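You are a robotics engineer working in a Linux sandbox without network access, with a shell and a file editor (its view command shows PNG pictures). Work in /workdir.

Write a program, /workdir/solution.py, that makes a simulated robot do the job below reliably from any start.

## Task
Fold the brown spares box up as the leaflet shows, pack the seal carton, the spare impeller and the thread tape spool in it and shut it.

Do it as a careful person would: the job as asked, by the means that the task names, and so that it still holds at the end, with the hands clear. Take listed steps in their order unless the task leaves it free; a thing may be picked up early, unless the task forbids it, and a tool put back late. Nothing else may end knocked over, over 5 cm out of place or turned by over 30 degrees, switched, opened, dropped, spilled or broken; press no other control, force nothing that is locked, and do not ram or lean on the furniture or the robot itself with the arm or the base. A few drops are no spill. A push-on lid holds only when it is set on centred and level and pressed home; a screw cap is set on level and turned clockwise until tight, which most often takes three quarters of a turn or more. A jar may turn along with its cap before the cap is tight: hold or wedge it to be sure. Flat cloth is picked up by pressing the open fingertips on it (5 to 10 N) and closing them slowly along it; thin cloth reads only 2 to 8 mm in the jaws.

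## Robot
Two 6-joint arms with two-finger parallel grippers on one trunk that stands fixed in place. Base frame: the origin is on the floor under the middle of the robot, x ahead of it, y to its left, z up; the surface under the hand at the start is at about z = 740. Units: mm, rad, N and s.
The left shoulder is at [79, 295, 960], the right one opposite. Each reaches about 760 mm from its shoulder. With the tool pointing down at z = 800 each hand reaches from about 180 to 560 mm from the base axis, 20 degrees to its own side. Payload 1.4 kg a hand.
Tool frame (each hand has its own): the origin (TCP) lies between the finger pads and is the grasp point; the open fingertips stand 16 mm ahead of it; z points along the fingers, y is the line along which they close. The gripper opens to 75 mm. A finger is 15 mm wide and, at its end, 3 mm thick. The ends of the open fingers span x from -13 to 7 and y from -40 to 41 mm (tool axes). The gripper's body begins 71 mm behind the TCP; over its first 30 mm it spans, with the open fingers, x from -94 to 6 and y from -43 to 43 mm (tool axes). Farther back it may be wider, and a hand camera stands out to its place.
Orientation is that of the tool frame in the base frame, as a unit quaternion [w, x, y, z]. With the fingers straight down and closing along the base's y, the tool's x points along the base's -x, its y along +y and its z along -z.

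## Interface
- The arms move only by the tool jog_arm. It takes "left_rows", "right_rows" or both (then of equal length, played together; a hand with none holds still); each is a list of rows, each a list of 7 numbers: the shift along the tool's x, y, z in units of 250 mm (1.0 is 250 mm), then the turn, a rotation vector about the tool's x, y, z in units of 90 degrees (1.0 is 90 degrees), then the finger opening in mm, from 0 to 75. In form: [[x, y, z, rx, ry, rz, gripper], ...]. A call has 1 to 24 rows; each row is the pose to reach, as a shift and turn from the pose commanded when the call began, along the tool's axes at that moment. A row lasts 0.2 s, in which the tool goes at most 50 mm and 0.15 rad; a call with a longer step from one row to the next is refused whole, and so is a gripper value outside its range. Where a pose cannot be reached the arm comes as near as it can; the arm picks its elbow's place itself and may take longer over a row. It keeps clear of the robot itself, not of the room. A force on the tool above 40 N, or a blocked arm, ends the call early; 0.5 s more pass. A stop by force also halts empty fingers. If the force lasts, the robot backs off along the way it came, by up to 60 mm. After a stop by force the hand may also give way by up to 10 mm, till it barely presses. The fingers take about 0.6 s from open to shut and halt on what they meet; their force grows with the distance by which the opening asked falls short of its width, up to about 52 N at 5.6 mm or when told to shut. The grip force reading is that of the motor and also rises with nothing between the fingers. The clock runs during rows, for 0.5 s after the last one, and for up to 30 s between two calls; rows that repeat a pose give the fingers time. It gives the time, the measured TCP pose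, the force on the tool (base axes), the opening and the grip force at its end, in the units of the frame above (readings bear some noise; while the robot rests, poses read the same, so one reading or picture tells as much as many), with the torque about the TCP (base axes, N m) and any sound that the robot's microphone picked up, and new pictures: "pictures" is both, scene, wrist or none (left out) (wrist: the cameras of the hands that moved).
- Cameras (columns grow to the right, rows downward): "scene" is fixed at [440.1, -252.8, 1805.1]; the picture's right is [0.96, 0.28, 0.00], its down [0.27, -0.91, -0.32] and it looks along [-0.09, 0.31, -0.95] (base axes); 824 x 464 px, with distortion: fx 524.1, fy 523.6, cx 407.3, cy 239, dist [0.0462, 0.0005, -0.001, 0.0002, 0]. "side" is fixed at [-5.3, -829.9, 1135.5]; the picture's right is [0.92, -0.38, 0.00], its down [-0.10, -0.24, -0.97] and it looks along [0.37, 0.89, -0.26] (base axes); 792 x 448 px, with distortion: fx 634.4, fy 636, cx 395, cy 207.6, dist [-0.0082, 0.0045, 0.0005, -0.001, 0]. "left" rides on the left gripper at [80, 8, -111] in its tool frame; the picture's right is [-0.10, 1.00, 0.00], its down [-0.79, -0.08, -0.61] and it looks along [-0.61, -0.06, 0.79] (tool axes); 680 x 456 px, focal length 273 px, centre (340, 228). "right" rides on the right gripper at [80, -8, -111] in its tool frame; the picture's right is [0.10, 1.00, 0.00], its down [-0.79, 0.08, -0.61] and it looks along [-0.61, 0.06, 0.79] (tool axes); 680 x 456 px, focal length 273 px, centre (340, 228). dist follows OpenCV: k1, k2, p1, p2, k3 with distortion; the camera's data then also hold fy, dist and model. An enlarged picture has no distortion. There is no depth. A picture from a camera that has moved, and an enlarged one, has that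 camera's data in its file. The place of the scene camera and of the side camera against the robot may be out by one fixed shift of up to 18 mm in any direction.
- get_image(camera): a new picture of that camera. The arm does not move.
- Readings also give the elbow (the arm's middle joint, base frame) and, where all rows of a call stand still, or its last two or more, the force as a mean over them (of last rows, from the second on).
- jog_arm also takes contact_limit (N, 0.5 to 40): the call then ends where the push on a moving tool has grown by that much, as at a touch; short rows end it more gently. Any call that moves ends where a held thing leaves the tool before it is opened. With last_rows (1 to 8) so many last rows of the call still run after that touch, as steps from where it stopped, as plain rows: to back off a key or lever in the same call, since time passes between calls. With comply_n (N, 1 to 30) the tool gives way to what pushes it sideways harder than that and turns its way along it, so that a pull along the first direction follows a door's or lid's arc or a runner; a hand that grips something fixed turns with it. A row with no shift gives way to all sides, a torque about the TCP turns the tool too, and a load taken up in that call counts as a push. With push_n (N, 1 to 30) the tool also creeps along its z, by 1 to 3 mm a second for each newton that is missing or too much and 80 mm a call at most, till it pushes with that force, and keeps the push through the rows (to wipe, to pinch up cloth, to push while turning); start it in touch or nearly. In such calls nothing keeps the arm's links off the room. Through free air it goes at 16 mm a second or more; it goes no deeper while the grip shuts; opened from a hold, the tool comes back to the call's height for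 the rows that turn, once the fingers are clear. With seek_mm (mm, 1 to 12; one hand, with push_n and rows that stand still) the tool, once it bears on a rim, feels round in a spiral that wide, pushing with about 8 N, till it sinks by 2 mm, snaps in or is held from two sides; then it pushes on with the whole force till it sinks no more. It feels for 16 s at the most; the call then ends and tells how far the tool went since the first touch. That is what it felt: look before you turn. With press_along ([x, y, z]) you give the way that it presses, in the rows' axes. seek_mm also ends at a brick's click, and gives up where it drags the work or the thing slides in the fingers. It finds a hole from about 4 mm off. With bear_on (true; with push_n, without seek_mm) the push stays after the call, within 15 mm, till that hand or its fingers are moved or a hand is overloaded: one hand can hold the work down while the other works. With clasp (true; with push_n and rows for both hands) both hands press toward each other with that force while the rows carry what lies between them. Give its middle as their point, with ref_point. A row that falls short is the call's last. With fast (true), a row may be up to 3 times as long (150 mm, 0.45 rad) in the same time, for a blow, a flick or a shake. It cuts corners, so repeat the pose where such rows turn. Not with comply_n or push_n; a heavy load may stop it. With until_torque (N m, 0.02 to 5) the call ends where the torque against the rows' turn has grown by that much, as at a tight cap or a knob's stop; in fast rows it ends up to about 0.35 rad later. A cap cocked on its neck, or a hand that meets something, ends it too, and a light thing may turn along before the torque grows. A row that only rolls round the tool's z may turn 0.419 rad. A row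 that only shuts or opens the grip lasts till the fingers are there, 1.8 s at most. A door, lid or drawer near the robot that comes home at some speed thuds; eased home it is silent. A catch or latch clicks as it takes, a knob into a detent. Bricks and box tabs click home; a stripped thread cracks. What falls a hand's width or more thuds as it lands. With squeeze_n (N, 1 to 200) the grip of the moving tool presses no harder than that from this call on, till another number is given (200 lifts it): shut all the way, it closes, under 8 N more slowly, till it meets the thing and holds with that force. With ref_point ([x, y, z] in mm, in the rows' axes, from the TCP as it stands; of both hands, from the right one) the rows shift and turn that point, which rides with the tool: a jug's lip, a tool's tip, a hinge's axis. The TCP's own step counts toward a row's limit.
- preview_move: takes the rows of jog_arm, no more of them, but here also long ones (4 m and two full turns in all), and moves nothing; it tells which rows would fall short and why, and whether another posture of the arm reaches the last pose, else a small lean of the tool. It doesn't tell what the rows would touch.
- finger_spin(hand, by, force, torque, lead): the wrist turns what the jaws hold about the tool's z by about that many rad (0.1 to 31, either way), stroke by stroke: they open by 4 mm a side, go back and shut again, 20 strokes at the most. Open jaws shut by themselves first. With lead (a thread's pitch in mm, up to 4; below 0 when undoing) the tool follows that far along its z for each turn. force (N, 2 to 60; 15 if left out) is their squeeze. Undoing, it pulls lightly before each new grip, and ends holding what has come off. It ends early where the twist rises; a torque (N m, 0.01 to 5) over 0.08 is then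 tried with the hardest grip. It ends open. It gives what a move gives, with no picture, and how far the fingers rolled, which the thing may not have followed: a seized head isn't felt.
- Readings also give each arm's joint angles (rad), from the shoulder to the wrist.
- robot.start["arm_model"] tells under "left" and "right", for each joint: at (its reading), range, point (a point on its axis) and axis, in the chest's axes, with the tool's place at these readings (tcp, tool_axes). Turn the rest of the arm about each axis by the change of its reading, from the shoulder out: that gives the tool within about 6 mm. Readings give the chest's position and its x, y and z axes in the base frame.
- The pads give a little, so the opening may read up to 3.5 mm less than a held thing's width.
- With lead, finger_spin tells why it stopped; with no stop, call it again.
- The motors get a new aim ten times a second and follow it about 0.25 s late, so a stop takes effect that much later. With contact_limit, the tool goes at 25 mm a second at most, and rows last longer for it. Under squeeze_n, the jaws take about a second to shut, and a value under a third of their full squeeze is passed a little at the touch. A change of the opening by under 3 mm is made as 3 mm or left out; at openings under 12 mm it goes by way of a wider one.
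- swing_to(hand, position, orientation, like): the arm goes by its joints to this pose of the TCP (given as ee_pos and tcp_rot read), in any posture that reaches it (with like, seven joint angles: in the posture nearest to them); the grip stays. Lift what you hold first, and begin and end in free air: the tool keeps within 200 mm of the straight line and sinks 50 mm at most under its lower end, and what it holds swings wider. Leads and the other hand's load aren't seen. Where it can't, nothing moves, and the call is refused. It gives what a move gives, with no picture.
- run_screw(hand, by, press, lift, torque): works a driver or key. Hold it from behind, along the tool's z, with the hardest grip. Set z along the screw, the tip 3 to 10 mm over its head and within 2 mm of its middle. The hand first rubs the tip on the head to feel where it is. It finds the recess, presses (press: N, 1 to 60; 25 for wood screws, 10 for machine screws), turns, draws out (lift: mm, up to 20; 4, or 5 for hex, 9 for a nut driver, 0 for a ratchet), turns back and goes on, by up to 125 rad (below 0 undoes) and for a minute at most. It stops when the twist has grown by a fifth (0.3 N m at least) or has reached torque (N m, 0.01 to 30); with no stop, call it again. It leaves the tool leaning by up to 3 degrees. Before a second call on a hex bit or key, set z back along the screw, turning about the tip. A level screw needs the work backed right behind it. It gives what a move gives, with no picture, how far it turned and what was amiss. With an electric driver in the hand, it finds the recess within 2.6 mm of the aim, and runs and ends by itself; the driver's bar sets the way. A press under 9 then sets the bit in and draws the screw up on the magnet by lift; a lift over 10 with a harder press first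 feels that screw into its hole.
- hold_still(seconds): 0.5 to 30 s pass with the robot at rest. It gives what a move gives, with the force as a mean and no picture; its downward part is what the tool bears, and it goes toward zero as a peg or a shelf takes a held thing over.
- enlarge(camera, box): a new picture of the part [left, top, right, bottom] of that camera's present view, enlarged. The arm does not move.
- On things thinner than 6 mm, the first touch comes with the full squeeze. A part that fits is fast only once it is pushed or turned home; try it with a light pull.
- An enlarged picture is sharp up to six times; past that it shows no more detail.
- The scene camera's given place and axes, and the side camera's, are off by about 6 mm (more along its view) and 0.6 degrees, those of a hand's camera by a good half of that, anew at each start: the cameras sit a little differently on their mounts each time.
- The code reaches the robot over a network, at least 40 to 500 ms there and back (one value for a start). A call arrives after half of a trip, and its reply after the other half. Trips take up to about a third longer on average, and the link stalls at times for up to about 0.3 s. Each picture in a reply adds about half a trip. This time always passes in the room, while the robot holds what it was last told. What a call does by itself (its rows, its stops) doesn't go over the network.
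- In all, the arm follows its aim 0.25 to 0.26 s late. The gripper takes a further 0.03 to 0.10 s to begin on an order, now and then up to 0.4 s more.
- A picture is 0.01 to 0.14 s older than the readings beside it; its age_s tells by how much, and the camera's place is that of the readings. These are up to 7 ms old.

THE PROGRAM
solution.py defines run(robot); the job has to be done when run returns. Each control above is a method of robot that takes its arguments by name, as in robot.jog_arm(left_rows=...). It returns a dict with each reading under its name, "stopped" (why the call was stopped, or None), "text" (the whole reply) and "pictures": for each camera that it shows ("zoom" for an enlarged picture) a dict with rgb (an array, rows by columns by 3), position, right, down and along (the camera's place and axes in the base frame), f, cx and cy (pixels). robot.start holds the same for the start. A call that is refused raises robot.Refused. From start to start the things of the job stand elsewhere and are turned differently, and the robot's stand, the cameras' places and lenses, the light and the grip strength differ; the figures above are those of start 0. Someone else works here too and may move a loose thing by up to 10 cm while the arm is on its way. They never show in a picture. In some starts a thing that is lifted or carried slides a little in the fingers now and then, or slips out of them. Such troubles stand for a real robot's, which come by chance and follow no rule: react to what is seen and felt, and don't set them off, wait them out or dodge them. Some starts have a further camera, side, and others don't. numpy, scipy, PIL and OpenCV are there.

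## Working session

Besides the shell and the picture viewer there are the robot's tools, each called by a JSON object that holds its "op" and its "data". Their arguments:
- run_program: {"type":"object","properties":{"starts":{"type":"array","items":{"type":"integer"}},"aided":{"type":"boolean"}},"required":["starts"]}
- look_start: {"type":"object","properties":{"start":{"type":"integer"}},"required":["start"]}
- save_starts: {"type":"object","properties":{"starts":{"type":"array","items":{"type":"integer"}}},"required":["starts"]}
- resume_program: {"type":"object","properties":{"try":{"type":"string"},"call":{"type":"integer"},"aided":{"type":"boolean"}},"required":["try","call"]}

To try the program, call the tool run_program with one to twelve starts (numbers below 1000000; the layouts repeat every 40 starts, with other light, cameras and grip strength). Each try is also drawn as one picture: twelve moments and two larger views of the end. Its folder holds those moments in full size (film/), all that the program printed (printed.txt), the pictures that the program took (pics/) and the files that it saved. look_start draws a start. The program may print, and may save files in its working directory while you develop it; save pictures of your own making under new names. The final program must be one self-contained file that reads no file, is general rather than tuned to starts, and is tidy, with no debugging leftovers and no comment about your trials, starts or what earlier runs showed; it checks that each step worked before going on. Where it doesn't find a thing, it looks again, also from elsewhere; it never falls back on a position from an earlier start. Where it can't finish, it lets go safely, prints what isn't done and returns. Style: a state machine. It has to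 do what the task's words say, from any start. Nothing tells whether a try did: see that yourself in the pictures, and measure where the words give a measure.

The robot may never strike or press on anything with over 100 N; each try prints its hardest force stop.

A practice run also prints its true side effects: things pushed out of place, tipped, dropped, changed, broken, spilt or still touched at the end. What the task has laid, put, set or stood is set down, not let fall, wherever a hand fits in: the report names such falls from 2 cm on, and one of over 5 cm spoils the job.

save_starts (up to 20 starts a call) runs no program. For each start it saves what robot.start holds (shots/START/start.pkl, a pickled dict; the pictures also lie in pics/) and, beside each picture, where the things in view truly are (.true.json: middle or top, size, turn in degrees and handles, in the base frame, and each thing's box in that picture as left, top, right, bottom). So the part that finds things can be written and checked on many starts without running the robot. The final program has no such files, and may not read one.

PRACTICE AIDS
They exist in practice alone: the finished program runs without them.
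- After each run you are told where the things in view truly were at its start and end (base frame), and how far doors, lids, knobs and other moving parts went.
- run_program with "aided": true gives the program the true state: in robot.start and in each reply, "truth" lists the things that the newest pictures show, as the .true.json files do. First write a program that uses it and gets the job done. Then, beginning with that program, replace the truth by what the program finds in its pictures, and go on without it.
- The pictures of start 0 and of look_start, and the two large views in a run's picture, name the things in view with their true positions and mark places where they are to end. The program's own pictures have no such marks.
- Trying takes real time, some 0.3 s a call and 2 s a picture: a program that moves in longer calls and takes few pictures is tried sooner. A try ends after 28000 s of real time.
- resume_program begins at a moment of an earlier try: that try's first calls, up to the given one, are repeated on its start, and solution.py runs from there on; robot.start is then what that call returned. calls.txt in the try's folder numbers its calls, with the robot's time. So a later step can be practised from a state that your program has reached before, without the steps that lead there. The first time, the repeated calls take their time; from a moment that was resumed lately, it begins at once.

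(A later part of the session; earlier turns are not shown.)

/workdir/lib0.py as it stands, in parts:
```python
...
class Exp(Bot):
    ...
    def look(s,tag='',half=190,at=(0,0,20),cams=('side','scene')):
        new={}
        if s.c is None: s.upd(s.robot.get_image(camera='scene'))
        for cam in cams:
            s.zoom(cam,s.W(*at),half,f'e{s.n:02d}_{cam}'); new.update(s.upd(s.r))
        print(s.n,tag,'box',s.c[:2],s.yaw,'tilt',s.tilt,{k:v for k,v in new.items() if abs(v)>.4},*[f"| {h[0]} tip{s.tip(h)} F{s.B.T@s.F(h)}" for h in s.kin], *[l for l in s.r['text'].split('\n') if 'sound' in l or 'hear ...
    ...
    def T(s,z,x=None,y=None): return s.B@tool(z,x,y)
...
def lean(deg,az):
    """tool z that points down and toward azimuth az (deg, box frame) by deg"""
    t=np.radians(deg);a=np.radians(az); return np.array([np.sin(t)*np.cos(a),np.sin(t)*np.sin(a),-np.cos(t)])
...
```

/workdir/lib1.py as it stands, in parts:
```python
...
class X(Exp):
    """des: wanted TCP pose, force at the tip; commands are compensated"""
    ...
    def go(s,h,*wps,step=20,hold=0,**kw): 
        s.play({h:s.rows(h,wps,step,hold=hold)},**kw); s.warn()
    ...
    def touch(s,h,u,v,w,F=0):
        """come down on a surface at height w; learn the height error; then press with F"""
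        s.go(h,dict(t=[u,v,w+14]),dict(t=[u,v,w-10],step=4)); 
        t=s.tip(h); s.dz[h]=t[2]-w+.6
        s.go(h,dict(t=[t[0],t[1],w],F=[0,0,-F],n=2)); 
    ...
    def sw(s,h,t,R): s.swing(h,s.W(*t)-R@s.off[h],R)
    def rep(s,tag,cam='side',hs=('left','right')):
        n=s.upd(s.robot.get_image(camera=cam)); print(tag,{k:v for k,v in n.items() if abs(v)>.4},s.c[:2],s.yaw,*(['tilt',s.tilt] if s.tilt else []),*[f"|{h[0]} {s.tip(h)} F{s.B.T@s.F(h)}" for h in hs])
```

{"op": "run_program", "data": {"starts": [1], "aided": true}}

```text
start 1: the program ran to its end; ended at 41 s after 37 calls; force stops 0; side effects: sp box is still touched; picture: runs/019_start1/film.png
truly, at the start (base frame, mm): brown spares box middle [460.0, 70.0, 741.0], turned 3.0 degrees; seal carton middle [306.0, -259.0, 752.0], turned -40.0 degrees; brown spares box inside top [460.0, 72.0, 743.0], turned 3.0 degrees; spare impeller middle [434.0, -185.0, 751.0], turned -19.0 degrees; thread tape spool middle [574.0, -170.0, 749.0], turned -33.0 degrees; brown spares box left side middle [346.0, 65.0, 741.0], turned to -0.0 degrees (shut 90.0, open 0.0); brown spares box left front ear middle [350.0, -27.0, 741.0], turned to -0.0 degrees (shut 90.0, open 0.0); brown spares box left back ear middle [342.0, 158.0, 741.0], turned to 0.0 degrees (shut 90.0, open 0.0); brown spares box front wall middle [464.0, -24.0, 741.0], turned to -0.0 degrees (shut 90.0, open 0.0); brown spares box wall top middle [466.0, -55.0, 741.0], turned to -0.0 degrees (shut 90.0, open 0.0); brown spares box left lid wing middle [349.0, 252.0, 741.0], turned to 0.0 degrees (shut 90.0, open 0.0); brown spares box back wall middle [456.0, 165.0, 741.0], turned to -0.0 degrees (shut 90.0, open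 0.0); brown spares box inner wall middle [467.0, -85.0, 741.0], turned to -0.0 degrees (shut 90.0, open 0.0); brown spares box lid middle [452.0, 254.0, 741.0], turned to -0.0 degrees (shut 90.0, open 0.0); brown spares box right side middle [574.0, 76.0, 741.0], turned to -0.0 degrees (shut 90.0, open 0.0); brown spares box right front ear middle [578.0, -17.0, 741.0], turned to -0.0 degrees (shut 90.0, open 0.0)
truly, at the end (base frame, mm): brown spares box middle [464.0, 72.0, 741.0], turned 3.0 degrees; seal carton middle [306.0, -259.0, 752.0], turned -40.0 degrees; brown spares box inside top [464.0, 74.0, 743.0], turned 3.0 degrees; spare impeller middle [434.0, -185.0, 751.0], turned -19.0 degrees; thread tape spool middle [574.0, -170.0, 749.0], turned -33.0 degrees; brown spares box left side middle [350.0, 66.0, 741.0], turned to 0.0 degrees (shut 90.0, open 0.0); brown spares box right side middle [578.0, 77.0, 742.0], turned to 0.1 degrees (shut 90.0, open 0.0); brown spares box front wall middle [469.0, -22.0, 742.0], turned to 0.0 degrees (shut 90.0, open 0.0); brown spares box left front ear middle [355.0, -26.0, 742.0], turned to 0.0 degrees (shut 90.0, open 0.0); brown spares box right front ear middle [583.0, -15.0, 742.0], turned to 0.0 degrees (shut 90.0, open 0.0); brown spares box wall top middle [470.0, -53.0, 742.0], turned to 0.0 degrees (shut 90.0, open 0.0); brown spares box back wall middle [460.0, 166.0, 741.0], turned to 0.0 degrees (shut 90.0, open 0.0); brown spares box right back ear middle [574.0, 170.0, 742.0], turned to 0.0 degrees (shut 90.0, open 0.0); brown spares box left back ear middle [346.0, 159.0, 742.0], turned to 0.1 degrees (shut 90.0, open 0.0); brown spares box inner wall middle [472.0, -84.0, 742.0], turned to 0.0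 degrees (shut 90.0, open 0.0); brown spares box lid middle [456.0, 255.0, 742.0], turned to -0.0 degrees (shut 90.0, open 0.0)
truly, parts that move: brown spares box left side turns from 90 (shut) to 0 (open) degrees: -0 at the start, -0 to -0 on the way, 0 at the end; brown spares box left front ear turns from 90 (shut) to 0 (open) degrees: -0 at the start, -0 to -0 on the way, 0 at the end; brown spares box left back ear turns from 90 (shut) to 0 (open) degrees: 0 at the start, 0 to 0.1 on the way, 0.1 at the end; brown spares box front wall turns from 90 (shut) to 0 (open) degrees: -0 at the start, -0 to -0 on the way, 0 at the end; brown spares box wall top turns from 90 (shut) to 0 (open) degrees: -0 at the start, -0 to -0 on the way, 0 at the end; brown spares box left lid wing turns from 90 (shut) to 0 (open) degrees: 0 at the start, 0 to 0 on the way, 0 at the end; brown spares box back wall turns from 90 (shut) to 0 (open) degrees: -0 at the start, -0 to -0 on the way, 0 at the end; brown spares box inner wall turns from 90 (shut) to 0 (open) degrees: -0 at the start, -0 to -0 on the way, 0 at the end
0  box [460.  70.] 3.0 tilt 0 {} | l tip[-191.1   -7.6  226.2] F[0.4 0.9 0.9] | r tip[-168.2 -307.6  239.5] F[-0.6 -0.1  0.3]
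table {} [462.  72.] 3.0 |l [-151.5   -9.3   -1.5] F[-0.2 -2.2 -0.6] |r [ 48.4 -11.3   7.7] F[-0.9 -0.2 11.6]
adv {} [462.  72.] 3.0 |l [-137.4  -11.8   -2.2] F[-5.4  1.6  4.3]
1  box [462.  72.] 3.0 tilt 0 {} | l tip[-137.4  -11.8   -2.2] F[-5.4  1.6  4.3] | r tip[ 48.5 -11.3   7.7] F[-0.4  0.3 10.6]
push {} [464.  72.] 3.0 |l [-122.9  -12.9    5.7] F[-3.7 -1.1 -0. ]
2 {} [464.  72.] 3.0 |l [-104.5  -18.4   20.3] F[-0.4  0.4 -0.7]
4 {} [464.  72.] 3.0 |l [-103.5  -19.2   21.1] F[-0.4 -0.  -1.4]
6 {} [464.  72.] 3.0 |l [-102.8  -20.4   22.7] F[-0.4  0.2 -1.1]
2  box [464.  72.] 3.0 tilt 0 {} | l tip[-102.8  -20.4   22.7] F[-0.4  0.2 -1.1] | r tip[ 48.4 -11.4   7.8] F[ 0.9  0.3 11.3]
9 {} [464.  72.] 3.0 |l [-101.9  -19.9   25.7] F[-0.5 -0.2 -0.7]
12 {} [464.  72.] 3.0 |l [-101.5  -20.3   26.6] F[-0.4 -0.3 -0.9]
16 {} [464.  72.] 3.0 |l [-101.2  -20.5   26.8] F[-0.1  0.2 -1.2]
20 {} [464.  72.] 3.0 |l [-101.1  -20.5   26.9] F[-0.4 -0.2 -0.7]
25 {} [464.  72.] 3.0 |l [-100.9  -20.6   27.1] F[-0.1  0.2 -0.9]
30 {} [464.  72.] 3.0 |l [-100.9  -20.5   27. ] F[-0.  -0.1 -0.9]
off {} [464.  72.] 3.0 |l [-156.7  -12.5   17.8] F[0.3 0.1 0.5] |r [ 48.3 -11.5   7.8] F[ 1.6  1.1 11.1]
```

```bash
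cd /workdir && ls && cat kin.py && cat lib0.py
```

```text
__pycache__
dry.py
fr.py
geo.py
gp.py
kin.py
lib0.py
lib1.py
m.png
mont.py
pics
reach.py
rect.py
runs
shots
solution.py
start0
summ.py
top.py
import numpy as np
from scipy.spatial.transform import Rotation as Rot
def rv(v): return Rot.from_rotvec(v).as_matrix()
def logr(R): return Rot.from_matrix(R).as_rotvec()
def q2R(q): return Rot.from_quat([q[1],q[2],q[3],q[0]]).as_matrix()
def R2q(R):
    q=Rot.from_matrix(R).as_quat(); return [q[3],q[0],q[1],q[2]]
def axrot(a,t):
    x,y,z=a; c,s=np.cos(t),np.sin(t); C=1-c
    return np.array([[c+x*x*C,x*y*C-z*s,x*z*C+y*s],[y*x*C+z*s,c+y*y*C,y*z*C-x*s],[z*x*C-y*s,z*y*C+x*s,c+z*z*C]])
IDX=[0,1,3,4,5,6]
class Kin:
    def __init__(s,start,h):
        m=start['arm_model'][h]; c=np.array(start['chest position'])
        s.q0=np.array(m['at'])[IDX]; s.rng=np.array(m['range'])[IDX]
        s.P=np.array(m['point'])[IDX]+c; s.A=np.array(m['axis'])[IDX]; s.A/=np.linalg.norm(s.A,axis=1)[:,None]
        s.p0=np.array(m['tcp'])+c; s.R0=Rot.from_matrix(np.array(m['tool_axes']).T).as_matrix()
    def fk(s,q,full=False):
        R=np.eye(3);t=np.zeros(3);P=[];A=[]
        for i in range(6):
            P.append(R@s.P[i]+t);A.append(R@s.A[i])
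            Ri=axrot(s.A[i],q[i]-s.q0[i]); t=t+R@(s.P[i]-Ri@s.P[i]); R=R@Ri
        p=R@s.p0+t;R=R@s.R0
        if full: return p,R,np.array(P),np.array(A)
        return p,R
    def jac(s,q):
        p,R,P,A=s.fk(q,True)
        return np.vstack([np.cross(A,p-P).T,A.T])
    def ik(s,p,R,q=None,it=60):
        q=s.q0.copy() if q is None else np.array(q,float)
        W=np.array([1,1,1,200,200,200.])
        for _ in range(it):
            pp,RR,P,A=s.fk(q,True)
            e=np.r_[p-pp,logr(R@RR.T)]*W
            if np.linalg.norm(e)<0.05: break
            J=np.vstack([np.cross(A,pp-P).T,A.T])*W[:,None]
            d=np.linalg.solve(J.T@J+25*np.eye(6),J.T@e)
            d*=min(1,0.4/np.abs(d).max())
            q=np.clip(q+d,s.rng[:,0],s.rng[:,1])
        return q,np.linalg.norm(e)
import numpy as np, cv2, pickle
from kin import *
DOWN=np.array([[-1.,0,0],[0,1,0],[0,0,-1]])
Z=np.array([0,0,1.])
def Rz(t): return axrot(Z,t)
def unit(v): v=np.array(v,float); return v/np.linalg.norm(v)
def tool(z,x=None,y=None):
    z=unit(z)
    if x is not None: x=unit(np.array(x)-np.dot(x,z)*z); y=np.cross(z,x)
    else: y=unit(np.array(y)-np.dot(y,z)*z); x=np.cross(y,z)
    return np.array([x,y,z]).T
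class Bot:
    def __init__(s,robot):
        s.robot=robot; s.r=robot.start
        s.kin={h:Kin(robot.start,h) for h in('left','right')}
        s.cmd={h:s.pose(h) for h in s.kin}; s.grip={h:s.r[h+'_finger_gap'] for h in s.kin}
        s.grip={h:(0 if g<1 else min(75,g)) for h,g in s.grip.items()}
    def pose(s,h): return np.array(s.r[h+'_ee_pos']),q2R(s.r[h+'_tcp_rot'])
    def q(s,h): return np.array(s.r[h+'_joint angles'])[IDX]
    def F(s,h): return np.array(s.r.get(h+'_mean force',s.r[h+'_wrist_force']))
    def swing(s,h,p,R):
        s.r=s.robot.swing_to(hand=h,position=list(map(float,p)),orientation=list(map(float,R2q(R)))); s.cmd[h]=(np.array(p,float),R)
    def play(s,paths,**kw):
        n=max(len(v) for v in paths.values())
        paths={h:list(v)+[v[-1]]*(n-len(v)) for h,v in paths.items()}
        pics=kw.pop('pictures',None)
        for a in range(0,n,24):
            args=dict(kw)
            for h,v in paths.items():
                p0,R0=s.cmd[h]
                args[h+'_rows']=[[*map(float,R0.T@(p-p0)/250),*map(float,logr(R0.T@R)/(np.pi/2)),float(g)] for p,R,g in v[a:a+24]]
            if pics and a+24>=n: args['pictures']=pics
            s.r=s.robot.jog_arm(**args)
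            for h,v in paths.items():
                seg=v[a:a+24]
                if s.r['stopped']:
                    pm,_=s.pose(h); best=None; prev=s.cmd[h]
                    for p,R,g in seg:
                        d=p-prev[0]; t=np.clip(np.dot(pm-prev[0],d)/max(d@d,1e-9),0,1); pp=prev[0]+t*d
                        e=np.linalg.norm(pp-pm)
                        if best is None or e<best[0]: best=(e,pp,rv(t*logr(R@prev[1].T))@prev[1],g)
                        prev=(p,R)
                    s.cmd[h]=best[1:3]; s.grip[h]=best[3]
                else: s.cmd[h]=seg[-1][:2]; s.grip[h]=seg[-1][2]
            if s.r['stopped']: print('STOP',s.r['stopped']); break
        return s.r
    def line(s,h,wps,step=40,rstep=0.13):
        p0,R0=s.cmd[h]; g=s.grip[h]; out=[]
        for w in wps:
            p=p0 if w[0] is None else np.array(w[0],float); R=R0 if len(w)<2 or w[1] is None else w[1]; g=w[2] if len(w)>2 else g
            d=logr(R@R0.T); n=int(max(1,np.ceil(np.linalg.norm(p-p0)/step),np.ceil(np.linalg.norm(d)/rstep)))
            out+=[(p0+(p-p0)*i/n,rv(d*i/n)@R0,g) for i in range(1,n+1)]
            p0,R0=p,R
        return out
    def move(s,h,*wps,step=40,**kw): return s.play({h:s.line(h,wps,step)},**kw)
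    def zoom(s,cam,c,half,name=None):
        P=s.robot.start['pictures'][cam] if cam in s.robot.start['pictures'] else s.cams[cam]
        d=np.array(c)-P['position']; z=d@P['along']; u=P['cx']+P['f']*(d@P['right'])/z; v=P['cy']+P['f']*(d@P['down'])/z
        w=half*P['f']/z; H,W=P['rgb'].shape[:2]; hh=w*H/W
        u=np.clip(u,w,W-w); v=np.clip(v,hh,H-hh)
        r=s.robot.enlarge(camera=cam,box=[int(u-w),int(v-hh),int(u+w),int(v+hh)])
        if 'truth' in r: s.r['truth']=r['truth']
        if name: cv2.imwrite(name+'.png',r['pictures']['zoom']['rgb'][...,::-1])
        return r['pictures']['zoom']
np.set_printoptions(precision=1,suppress=True,linewidth=200)
SH={'left side':'L','right side':'R','front wall':'F','wall top':'T','inner wall':'I','back wall':'B','lid':'lid','lid flap':'flap','left front ear':'LF','right front ear':'RF','left back ear':'LB','right back ear':'RB','left lid wing':'LW','right lid wing':'RW'}
def things(r):
    t=r['truth']; t=t['things'] if isinstance(t,dict) else t
    return {x['name']:x for x in t}
class Exp(Bot):
    def __init__(s,robot):
        super().__init__(robot); s.ang={}; s.n=0
        s.cams=dict(robot.start['pictures'])
        for c in ('scene','side'):
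            if c not in s.cams: s.cams[c]=robot.get_image(camera=c)['pictures'][c]
        s.c=None; s.look()
    def upd(s,r):
        d=things(r); new={}
        if 'brown spares box' in d:
            x=d['brown spares box']; s.c=np.array(x['centre']); s.tilt=x['tilt']; s.cz=s.c[2]; s.c[2]=740; s.yaw=x['yaw']; s.B=Rz(np.radians(s.yaw))
        for n,x in d.items():
            if 'now' in x and n[17:] in SH: new[SH[n[17:]]]=round(x['now'],1)
        s.ang.update(new); s.th=d; return new
    def look(s,tag='',half=190,at=(0,0,20),cams=('side','scene')):
        new={}
        if s.c is None: s.upd(s.robot.get_image(camera='scene'))
        for cam in cams:
            s.zoom(cam,s.W(*at),half,f'e{s.n:02d}_{cam}'); new.update(s.upd(s.r))
        print(s.n,tag,'box',s.c[:2],s.yaw,'tilt',s.tilt,{k:v for k,v in new.items() if abs(v)>.4},*[f"| {h[0]} tip{s.tip(h)} F{s.B.T@s.F(h)}" for h in s.kin], *[l for l in s.r['text'].split('\n') if 'sound' in l or 'heard' in l or 'short' in l]); s.n+=1
    def W(s,u,v,w): return s.c+s.B@np.array([u,v,w],float)
    def tip(s,h):
        p,R=s.pose(h); return s.B.T@(p+16*R[:,2]-s.c)
    def P(s,uvw,R,g=None):
        p=s.W(*uvw)-16*R[:,2]
        return (p,R) if g is None else (p,R,g)
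    def T(s,z,x=None,y=None): return s.B@tool(z,x,y)
    def ok(s,h,p,R): 
        q,e=s.kin[h].ik(p,R,s.q(h)); 
        if e>1: print('IK FAIL',h,p,q,e)
        return e<1
def lean(deg,az):
    """tool z that points down and toward azimuth az (deg, box frame) by deg"""
    t=np.radians(deg);a=np.radians(az); return np.array([np.sin(t)*np.cos(a),np.sin(t)*np.sin(a),-np.cos(t)])
def preview(b,**paths):
    args={}
    for h,v in paths.items():
        p0,R0=b.cmd[h]
        args[h+'_rows']=[[*map(float,R0.T@(w[0]-p0)/250),*map(float,logr(R0.T@w[1])/(np.pi/2)),float(w[2]) if len(w)>2 else 0.] for w in v]
    return b.robot.preview_move(**args)['text']
```

```bash
cd /workdir && cat lib1.py && cat solution.py && cat dry.py && cat mont.py && cat summ.py
```

```text
from lib0 import *
KP=np.array([80,80,80,10,10,10.]); BAND=np.array([4.3,11.7,9.3,7.4,7,6.7])*1e-3; BIAS=np.array([0,1.3,1.4,-.4,0,0])*1e-3
class X(Exp):
    """des: wanted TCP pose, force at the tip; commands are compensated"""
    def __init__(s,robot):
        super().__init__(robot)
        s.des={h:(*s.pose(h),np.zeros(3)) for h in s.kin}; s.qd={h:s.q(h) for h in s.kin}; s.sg={h:np.zeros(6) for h in s.kin}; s.dz={h:0. for h in s.kin}; s.off={h:np.array([0,0,16.]) for h in s.kin}
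    def swing(s,h,p,R):
        super().swing(h,p,R); s.des[h]=(np.array(p),R,np.zeros(3)); s.qd[h]=s.kin[h].ik(p,R,s.q(h))[0]; s.sg[h]=np.clip((s.qd[h]-s.q(h))/BAND,-1,1)
    def rows(s,h,wps,step=20,rstep=.11,hold=0):
        """wps: dicts t (tip, box frame), R, F (box frame, force that the tip exerts), g"""
        p0,R0,F0=s.des[h]; o=s.off[h]; t0=p0+R0@o; g=s.grip[h]; k=s.kin[h]; out=[]
        for w in wps:
            t=s.W(*w['t'])+[0,0,s.dz[h]] if 't' in w else t0; R=w.get('R',R0); F=s.B@np.array(w['F'],float) if 'F' in w else F0; g=w.get('g',g)
            d=logr(R@R0.T); n=int(max(w.get('n',1),np.ceil(np.linalg.norm(t-t0)/w.get('step',step)),np.ceil(np.linalg.norm(d)/rstep),np.ceil(np.linalg.norm(F-F0)/4)))
            for i in range(1,n+1):
                a=i/n; Ri=rv(d*a)@R0; pi=t0+(t-t0)*a-Ri@o; Fi=F0+(F-F0)*a
                q,e=k.ik(pi,Ri,s.qd[h])
                if e>1: raise RuntimeError(f'IK {h} {w} {q} {e}')
                s.sg[h]=np.clip(s.sg[h]+(q-s.qd[h])/.003,-1,1); s.qd[h]=q
                J=k.jac(q); tau=J[:3].T@Fi/1000+J[3:].T@np.cross(Ri@o/1000,Fi)
                out.append((*k.fk(q+tau/KP+s.sg[h]*BAND-BIAS),g))
            t0,R0,F0=t,R,F
        s.des[h]=(t0-R0@o,R0,F0)
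        return out+[out[-1]]*hold
    def go(s,h,*wps,step=20,hold=0,**kw): 
        s.play({h:s.rows(h,wps,step,hold=hold)},**kw); s.warn()
    def go2(s,L,R,step=20,**kw):
        s.play({'left':s.rows('left',L,step),'right':s.rows('right',R,step)},**kw); s.warn()
    def warn(s):
        t=s.r['text'].split('chest axes')[1].split('\n',1)
        t=[l for l in (t[1].split('\n') if len(t)>1 else []) if 'stops so far' not in l]
        if t: print('  !!',' '.join(t)[:300])
        for l in s.r['text'].split('\n'):
            if 'sound' in l or 'heard' in l: print('  ..',l)
    def touch(s,h,u,v,w,F=0):
        """come down on a surface at height w; learn the height error; then press with F"""
        s.go(h,dict(t=[u,v,w+14]),dict(t=[u,v,w-10],step=4)); 
        t=s.tip(h); s.dz[h]=t[2]-w+.6
        s.go(h,dict(t=[t[0],t[1],w],F=[0,0,-F],n=2)); 
    def tip(s,h):
        p,R=s.pose(h); return s.B.T@(p+R@(s.off[h] if hasattr(s,'off') else [0,0,16])-s.c)
    def sw(s,h,t,R): s.swing(h,s.W(*t)-R@s.off[h],R)
    def rep(s,tag,cam='side',hs=('left','right')):
        n=s.upd(s.robot.get_image(camera=cam)); print(tag,{k:v for k,v in n.items() if abs(v)>.4},s.c[:2],s.yaw,*(['tilt',s.tilt] if s.tilt else []),*[f"|{h[0]} {s.tip(h)} F{s.B.T@s.F(h)}" for h in hs])
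import sys; sys.path.insert(0,'/workdir')
from lib1 import *
def arc(a,r,v): t=np.radians(a); return [-86.5-r*np.cos(t),v,r*np.sin(t)]
def run(robot):
    b=X(robot); V=-10; L='left'
    Rl=b.T(lean(35,0),x=[0,1,0]); Rr=b.T(lean(35,90),x=[0,-1,0])
    b.off[L]=np.array([0,np.sign(-Rl[2,1])*38.5,16.])
    b.sw(L,[-150,V,100],Rl); b.sw('right',[50,V,80],Rr)
    b.go2([dict(t=[-148,V,25],g=75,n=4)],[dict(t=[50,V,25],g=0,n=4)])
    b.touch('right',50,V,3,14)
    b.touch(L,-150,V,0,0); b.rep('table')
    b.go(L,dict(t=[-128,V,-3],step=3),hold=2); b.rep('adv',hs=[L]); b.look(half=40,at=(-140,V,5),cams=['side'])
    t=b.tip(L); r=-86.5-t[0]
    b.go(L,dict(t=[t[0],V,-1],F=[7,0,0],n=4),hold=2); b.rep('push',hs=[L])
    for a in (2,4,6,9,12,16,20,25,30):
        th=np.radians(a); b.go(L,dict(t=arc(a,r,V),F=[7*np.cos(th)+1.5*np.sin(th),0,-7*np.sin(th)+1.5*np.cos(th)]),hold=2); b.rep(a,hs=[L])
        if a==6: b.look(half=40,at=(-140,V,5),cams=['side'])
    b.go(L,dict(F=[0,0,0]),dict(t=[-160,V,30]),step=10); b.rep('off')
import sys,pickle,json,runpy,os,copy
from lib0 import *
class Fake:
    Refused=RuntimeError
    def __init__(s,n):
        s.start=pickle.load(open(f'/workdir/shots/{n}/start.pkl','rb')); s.start['truth']=json.load(open(f'/workdir/shots/{n}/pics/000_scene.true.json'))['things']
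        s.k={h:Kin(s.start,h) for h in('left','right')}; s.q={h:s.k[h].q0.copy() for h in s.k}; s.cmd={h:s.k[h].fk(s.q[h]) for h in s.k}; s.g={h:75 for h in s.k}
    def rep(s):
        r=dict(s.start); r['pictures']=dict(r['pictures'],zoom=r['pictures']['scene'])
        for h in s.k:
            p,R=s.k[h].fk(s.q[h]); p[2]=max(p[2],740-16*R[2,2]); r[h+'_ee_pos']=p; r[h+'_tcp_rot']=R2q(R); r[h+'_joint angles']=np.insert(s.q[h],2,0); r[h+'_finger_gap']=s.g[h]
        return r
    def to(s,h,p,R):
        q,e=s.k[h].ik(p,R,s.q[h],200)
        if e>1: raise RuntimeError(f'unreachable {h} {p} {q} {e}')
        s.q[h]=q
    def swing_to(s,hand,position,orientation): s.cmd[hand]=(np.array(position),q2R(orientation)); s.to(hand,*s.cmd[hand]); return s.rep()
    def jog_arm(s,**k):
        for h in s.k:
            p0,R0=s.cmd[h]; prev=np.zeros(7)
            for r in k.get(h+'_rows',[]):
                r=np.array(r)
                assert np.linalg.norm(r[:3]-prev[:3])*250<50 and np.linalg.norm(logr(rv(r[3:6]*np.pi/2)@rv(prev[3:6]*np.pi/2).T))<.15, ('step',h,r-prev)
                prev=r; s.cmd[h]=(p0+R0@r[:3]*250,R0@rv(r[3:6]*np.pi/2)); s.to(h,*s.cmd[h]); s.g[h]=r[6]
        return s.rep()
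    def __getattr__(s,n): return lambda **k: s.rep()
if __name__=='__main__':
    os.makedirs('/tmp/dry',exist_ok=True); os.chdir('/tmp/dry')
    import io,contextlib
    f=io.StringIO()
    with contextlib.redirect_stdout(f): runpy.run_path('/workdir/solution.py')['run'](Fake(int(sys.argv[1])))
    print('dry ok', [l[:200] for l in f.getvalue().split('\n') if 'IK' in l or 'unreach' in l])
import sys,glob,cv2,numpy as np
d=sorted(glob.glob('runs/*'))[-1] if sys.argv[1]=='-' else glob.glob('runs/'+sys.argv[1]+'*')[0]
cols=int(sys.argv[2]); W=1560//cols; ims=[]
for pat in sys.argv[3:]:
    for f in sorted(glob.glob(d+'/'+pat+'.png')):
        i=cv2.imread(f); i=cv2.resize(i,(W,int(W*.57)),interpolation=cv2.INTER_AREA)
        i=np.clip(i*(110/max(60,i.mean()))**.7,0,255).astype('u1')
        cv2.putText(i,f.split('/')[-1][:-4],(3,14),0,.5,(0,255,255)); ims.append(i)
while len(ims)%cols: ims.append(0*ims[0])
cv2.imwrite('m.png',np.vstack([np.hstack(ims[i:i+cols]) for i in range(0,len(ims),cols)]))
import json,pickle,glob,sys
import numpy as np
for s in range(40):
    try: t=json.load(open(f'shots/{s}/pics/000_scene.true.json'))
    except: continue
    d={x['name']:x for x in t['things']}
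    st=pickle.load(open(f'shots/{s}/start.pkl','rb'))
    b=d['brown spares box']
    print(s,'box',b['centre'],b['size'],b['yaw'],'| in',d['brown spares box inside']['size'],'|',[(n[:4],d[n]['centre'],d[n]['size'],d[n]['yaw']) for n in ['seal carton','spare impeller','thread tape spool'] if n in d], list(st['pictures']), [n for n in d if not n.startswith('brown') and n not in ['seal carton','spare impeller','thread tape spool']])
st=pickle.load(open(f'shots/0/start.pkl','rb'))
for k,v in st.items():
    if k!='pictures': print(k,v)
print({k:(v if k!='rgb' else v.shape) for k,v in st['pictures']['scene'].items()})
```

View /workdir/start0/pics/000_scene.png

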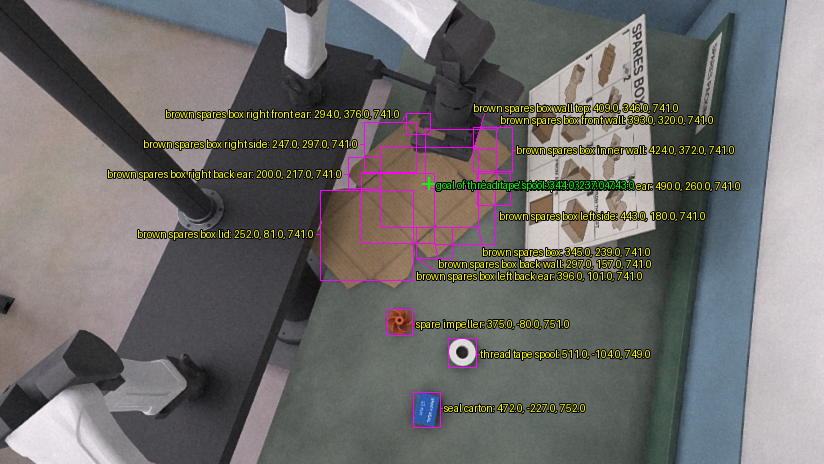

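```bash
cd /workdir && python3 - <<'E'
import json,pickle
import numpy as np
for s in range(40):
    t=json.load(open(f'shots/{s}/pics/000_scene.true.json'))
    d={x['name']:x for x in t['things']}
    b=d['brown spares box']
    print(s,[round(x) for x in b['centre'][:2]],round(b['yaw']),[[round(x) for x in d[n]['centre'][:2]] for n in ['seal carton','spare impeller','thread tape spool'] if n in d])
st=pickle.load(open('shots/1/start.pkl','rb'))
print(st['arm_model']['left'])
E
```

```text
0 [345, 239] 149 [[472, -227], [375, -80], [511, -104]]
1 [460, 70] 3 [[306, -259], [434, -185], [574, -170]]
2 [474, 76] 25 [[387, -149], [560, -182], [431, -344]]
3 [381, 243] 158 [[512, 16], [319, -114], [477, -163]]
4 [525, 82] 18 [[351, -108], [495, -154], [377, -282]]
5 [397, -76] -30 [[563, -234], [564, -322], [379, -316]]
6 [446, 248] 149 [[429, -142], [524, -93], [310, -111]]
7 [479, 142] -1 [[356, -176], [417, -258], [559, -146]]
8 [289, 144] -2 [[404, -82], [283, -108], [533, -60]]
9 [478, -11] -10 [[544, -282], [428, -281], [641, -167]]
10 [392, -16] 45 [[253, -260], [469, -253], [620, -203]]
11 [313, 235] -1 [[301, -77], [355, -182], [480, -58]]
12 [494, 212] -156 [[372, -157], [493, -242], [380, -46]]
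13 [406, 45] 13 [[405, -351], [544, -158], [392, -239]]
14 [439, 138] -22 [[588, -73], [418, -307], [494, -139]]
15 [422, 42] 34 [[326, -178], [545, -195], [392, -341]]
16 [467, 157] -9 [[424, -114], [623, -53], [578, -142]]
17 [501, 168] 6 [[492, -160], [474, -79], [711, -24]]
18 [420, 259] -4 [[406, 11], [557, -11], [622, -150]]
19 [459, 92] 2 [[427, -164], [626, -105], [395, -289]]
20 [404, 52] -30 [[444, -282], [439, -189], [626, -231]]
21 [356, 90] -17 [[531, -127], [320, -154], [411, -160]]
22 [375, 21] 53 [[209, -237], [352, -373], [541, -218]]
23 [446, 151] -26 [[529, -100], [600, 0], [344, -114]]
24 [374, 235] -156 [[261, 5], [258, -147], [493, -109]]
25 [368, 178] -23 [[419, -62], [338, -80], [380, -208]]
26 [429, 34] 32 [[426, -248], [584, -271], [306, -141]]
27 [356, 301] -19 [[328, -12], [425, -43], [535, 109]]
28 [459, 97] -169 [[373, -238], [699, -93], [667, -221]]
29 [522, 209] -172 [[505, -199], [391, -98], [367, 20]]
30 [515, 198] -156 [[398, -28], [440, -151], [747, -68]]
31 [516, 100] 34 [[406, -158], [485, -219], [742, -187]]
32 [368, 140] -153 [[254, -113], [467, -233], [358, -181]]
33 [479, 44] 12 [[344, -324], [305, -170], [520, -201]]
34 [499, 176] -167 [[339, -192], [602, -216], [447, -262]]
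35 [484, 274] 49 [[416, -35], [607, -60], [617, 40]]
36 [487, 154] 36 [[619, -72], [430, -107], [615, -207]]
37 [450, 50] 27 [[604, -244], [487, -196], [328, -241]]
38 [458, 189] 173 [[455, -198], [343, -190], [672, -174]]
39 [456, 173] 8 [[354, -123], [515, -71], [687, -180]]
{'at': [0.77754, 0.32114, 0.0, 1.44129, 1.38195, 1.579, 0.77754], 'range': [[-2.58309, 3.01942], [-1.53589, 2.05949], [0.0, 0.0], [0.03491, 3.05433], [-1.53589, 1.53589], [0.03491, 3.10669], [-2.05949, 2.05949]], 'point': [[60.0, 300.0, -40.9], [74.2, 286.0, 0.0], [74.2, 286.0, 0.0], [133.6, 227.5, 250.5], [313.1, 50.7, 262.8], [341.2, 23.2, 188.7], [313.1, 51.2, 153.5]], 'axis': [[0.0, 0.0, -1.0], [0.7016, 0.7126, 0.0], [0.0, 0.0, 0.0], [0.7016, 0.7126, 0.0], [0.7016, 0.7126, 0.0], [0.7126, -0.7016, -0.0027], [-0.0038, -0.0077, 1.0]], 'slides': [False, False, False, False, False, False, False], 'tcp': [269.6, 52.2, 22.3], 'tool_axes': [[-1.0, 0.0001, -0.0038], [0.0001, 1.0, 0.0077], [0.0038, 0.0077, -1.0]]}
```

```bash
cd /workdir && cat > solution.py <<'E'
import sys; sys.path.insert(0,'/workdir')
from lib1 import *
def run(robot):
    b=X(robot); V=0; L='left'
    def RR(a): return b.T(lean(a,0),x=[0,1,0])
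    R0=RR(2)
    b.sw(L,[110,V,80],R0)
    b.go(L,dict(t=[110,V,25],g=75,n=4))
    b.touch(L,110,V,2,15); b.rep('down',hs=[L]); print('M',b.B.T@b.r['left_moment']*100); b.look(half=60,at=(110,V,5),cams=['side'])
    b.go(L,dict(g=0,n=8),squeeze_n=8,pictures='wrist'); b.rep('shut',hs=[L]); gap=b.r['left_finger_gap']; print('gap',gap,b.r['left_gripper_force'],'M',b.B.T@b.r['left_moment']*100); b.look(half=60,at=(110,V,5),cams=['side'])
    s=np.sign(-(b.B.T@R0)[0,1]); b.off[L]=np.array([0,s*(gap/2+1),16.])
    for a in (5,8,11,15,20,25,30,40,50,60):
        b.go(L,dict(R=RR(a),n=2),hold=1); b.rep(a,hs=[L]); print('   gap',b.r['left_finger_gap'],b.r['left_gripper_force'],'M',b.B.T@b.r['left_moment']*100)
        if a in(15,40,60): b.look(half=60,at=(110,V,5),cams=['side'])
    b.go(L,dict(g=75,n=4)); b.rep('open',hs=[L])
    b.go(L,dict(F=[0,0,0]),dict(t=[30,V,30]),step=10); b.rep('off')
    robot.hold_still(seconds=5); b.rep('later')
E
for s in 8 11 21; do python3 dry.py $s; done
```

```text
dry ok []
dry ok []Traceback (most recent call last):
  File "/workdir/dry.py", line 31, in <module>
    with contextlib.redirect_stdout(f): runpy.run_path('/workdir/solution.py')['run'](Fake(int(sys.argv[1])))
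                                        ~~~~~~~~~~~~~~~~~~~~~~~~~~~~~~~~~~~~~~~~~~~~~^^^^^^^^^^^^^^^^^^^^^^^^
  File "/workdir/solution.py", line 16, in run
    b.go(L,dict(F=[0,0,0]),dict(t=[30,V,30]),step=10); b.rep('off')
    ~~~~^^^^^^^^^^^^^^^^^^^^^^^^^^^^^^^^^^^^^^^^^^^^^
  File "/workdir/lib1.py", line 27, in go
    s.play({h:s.rows(h,wps,step,hold=hold)},**kw); s.warn()
              ~~~~~~^^^^^^^^^^^^^^^^^^^^^^
  File "/workdir/lib1.py", line 19, in rows
    if e>1: raise RuntimeError(f'IK {h} {w} {q} {e}')
            ^^^^^^^^^^^^^^^^^^^^^^^^^^^^^^^^^^^^^^^^^
RuntimeError: IK left {'t': [30, 0, 30]} [ 0.5  0.9  2.8 -1.5  2.  -1.3] 3.860178505263077
```

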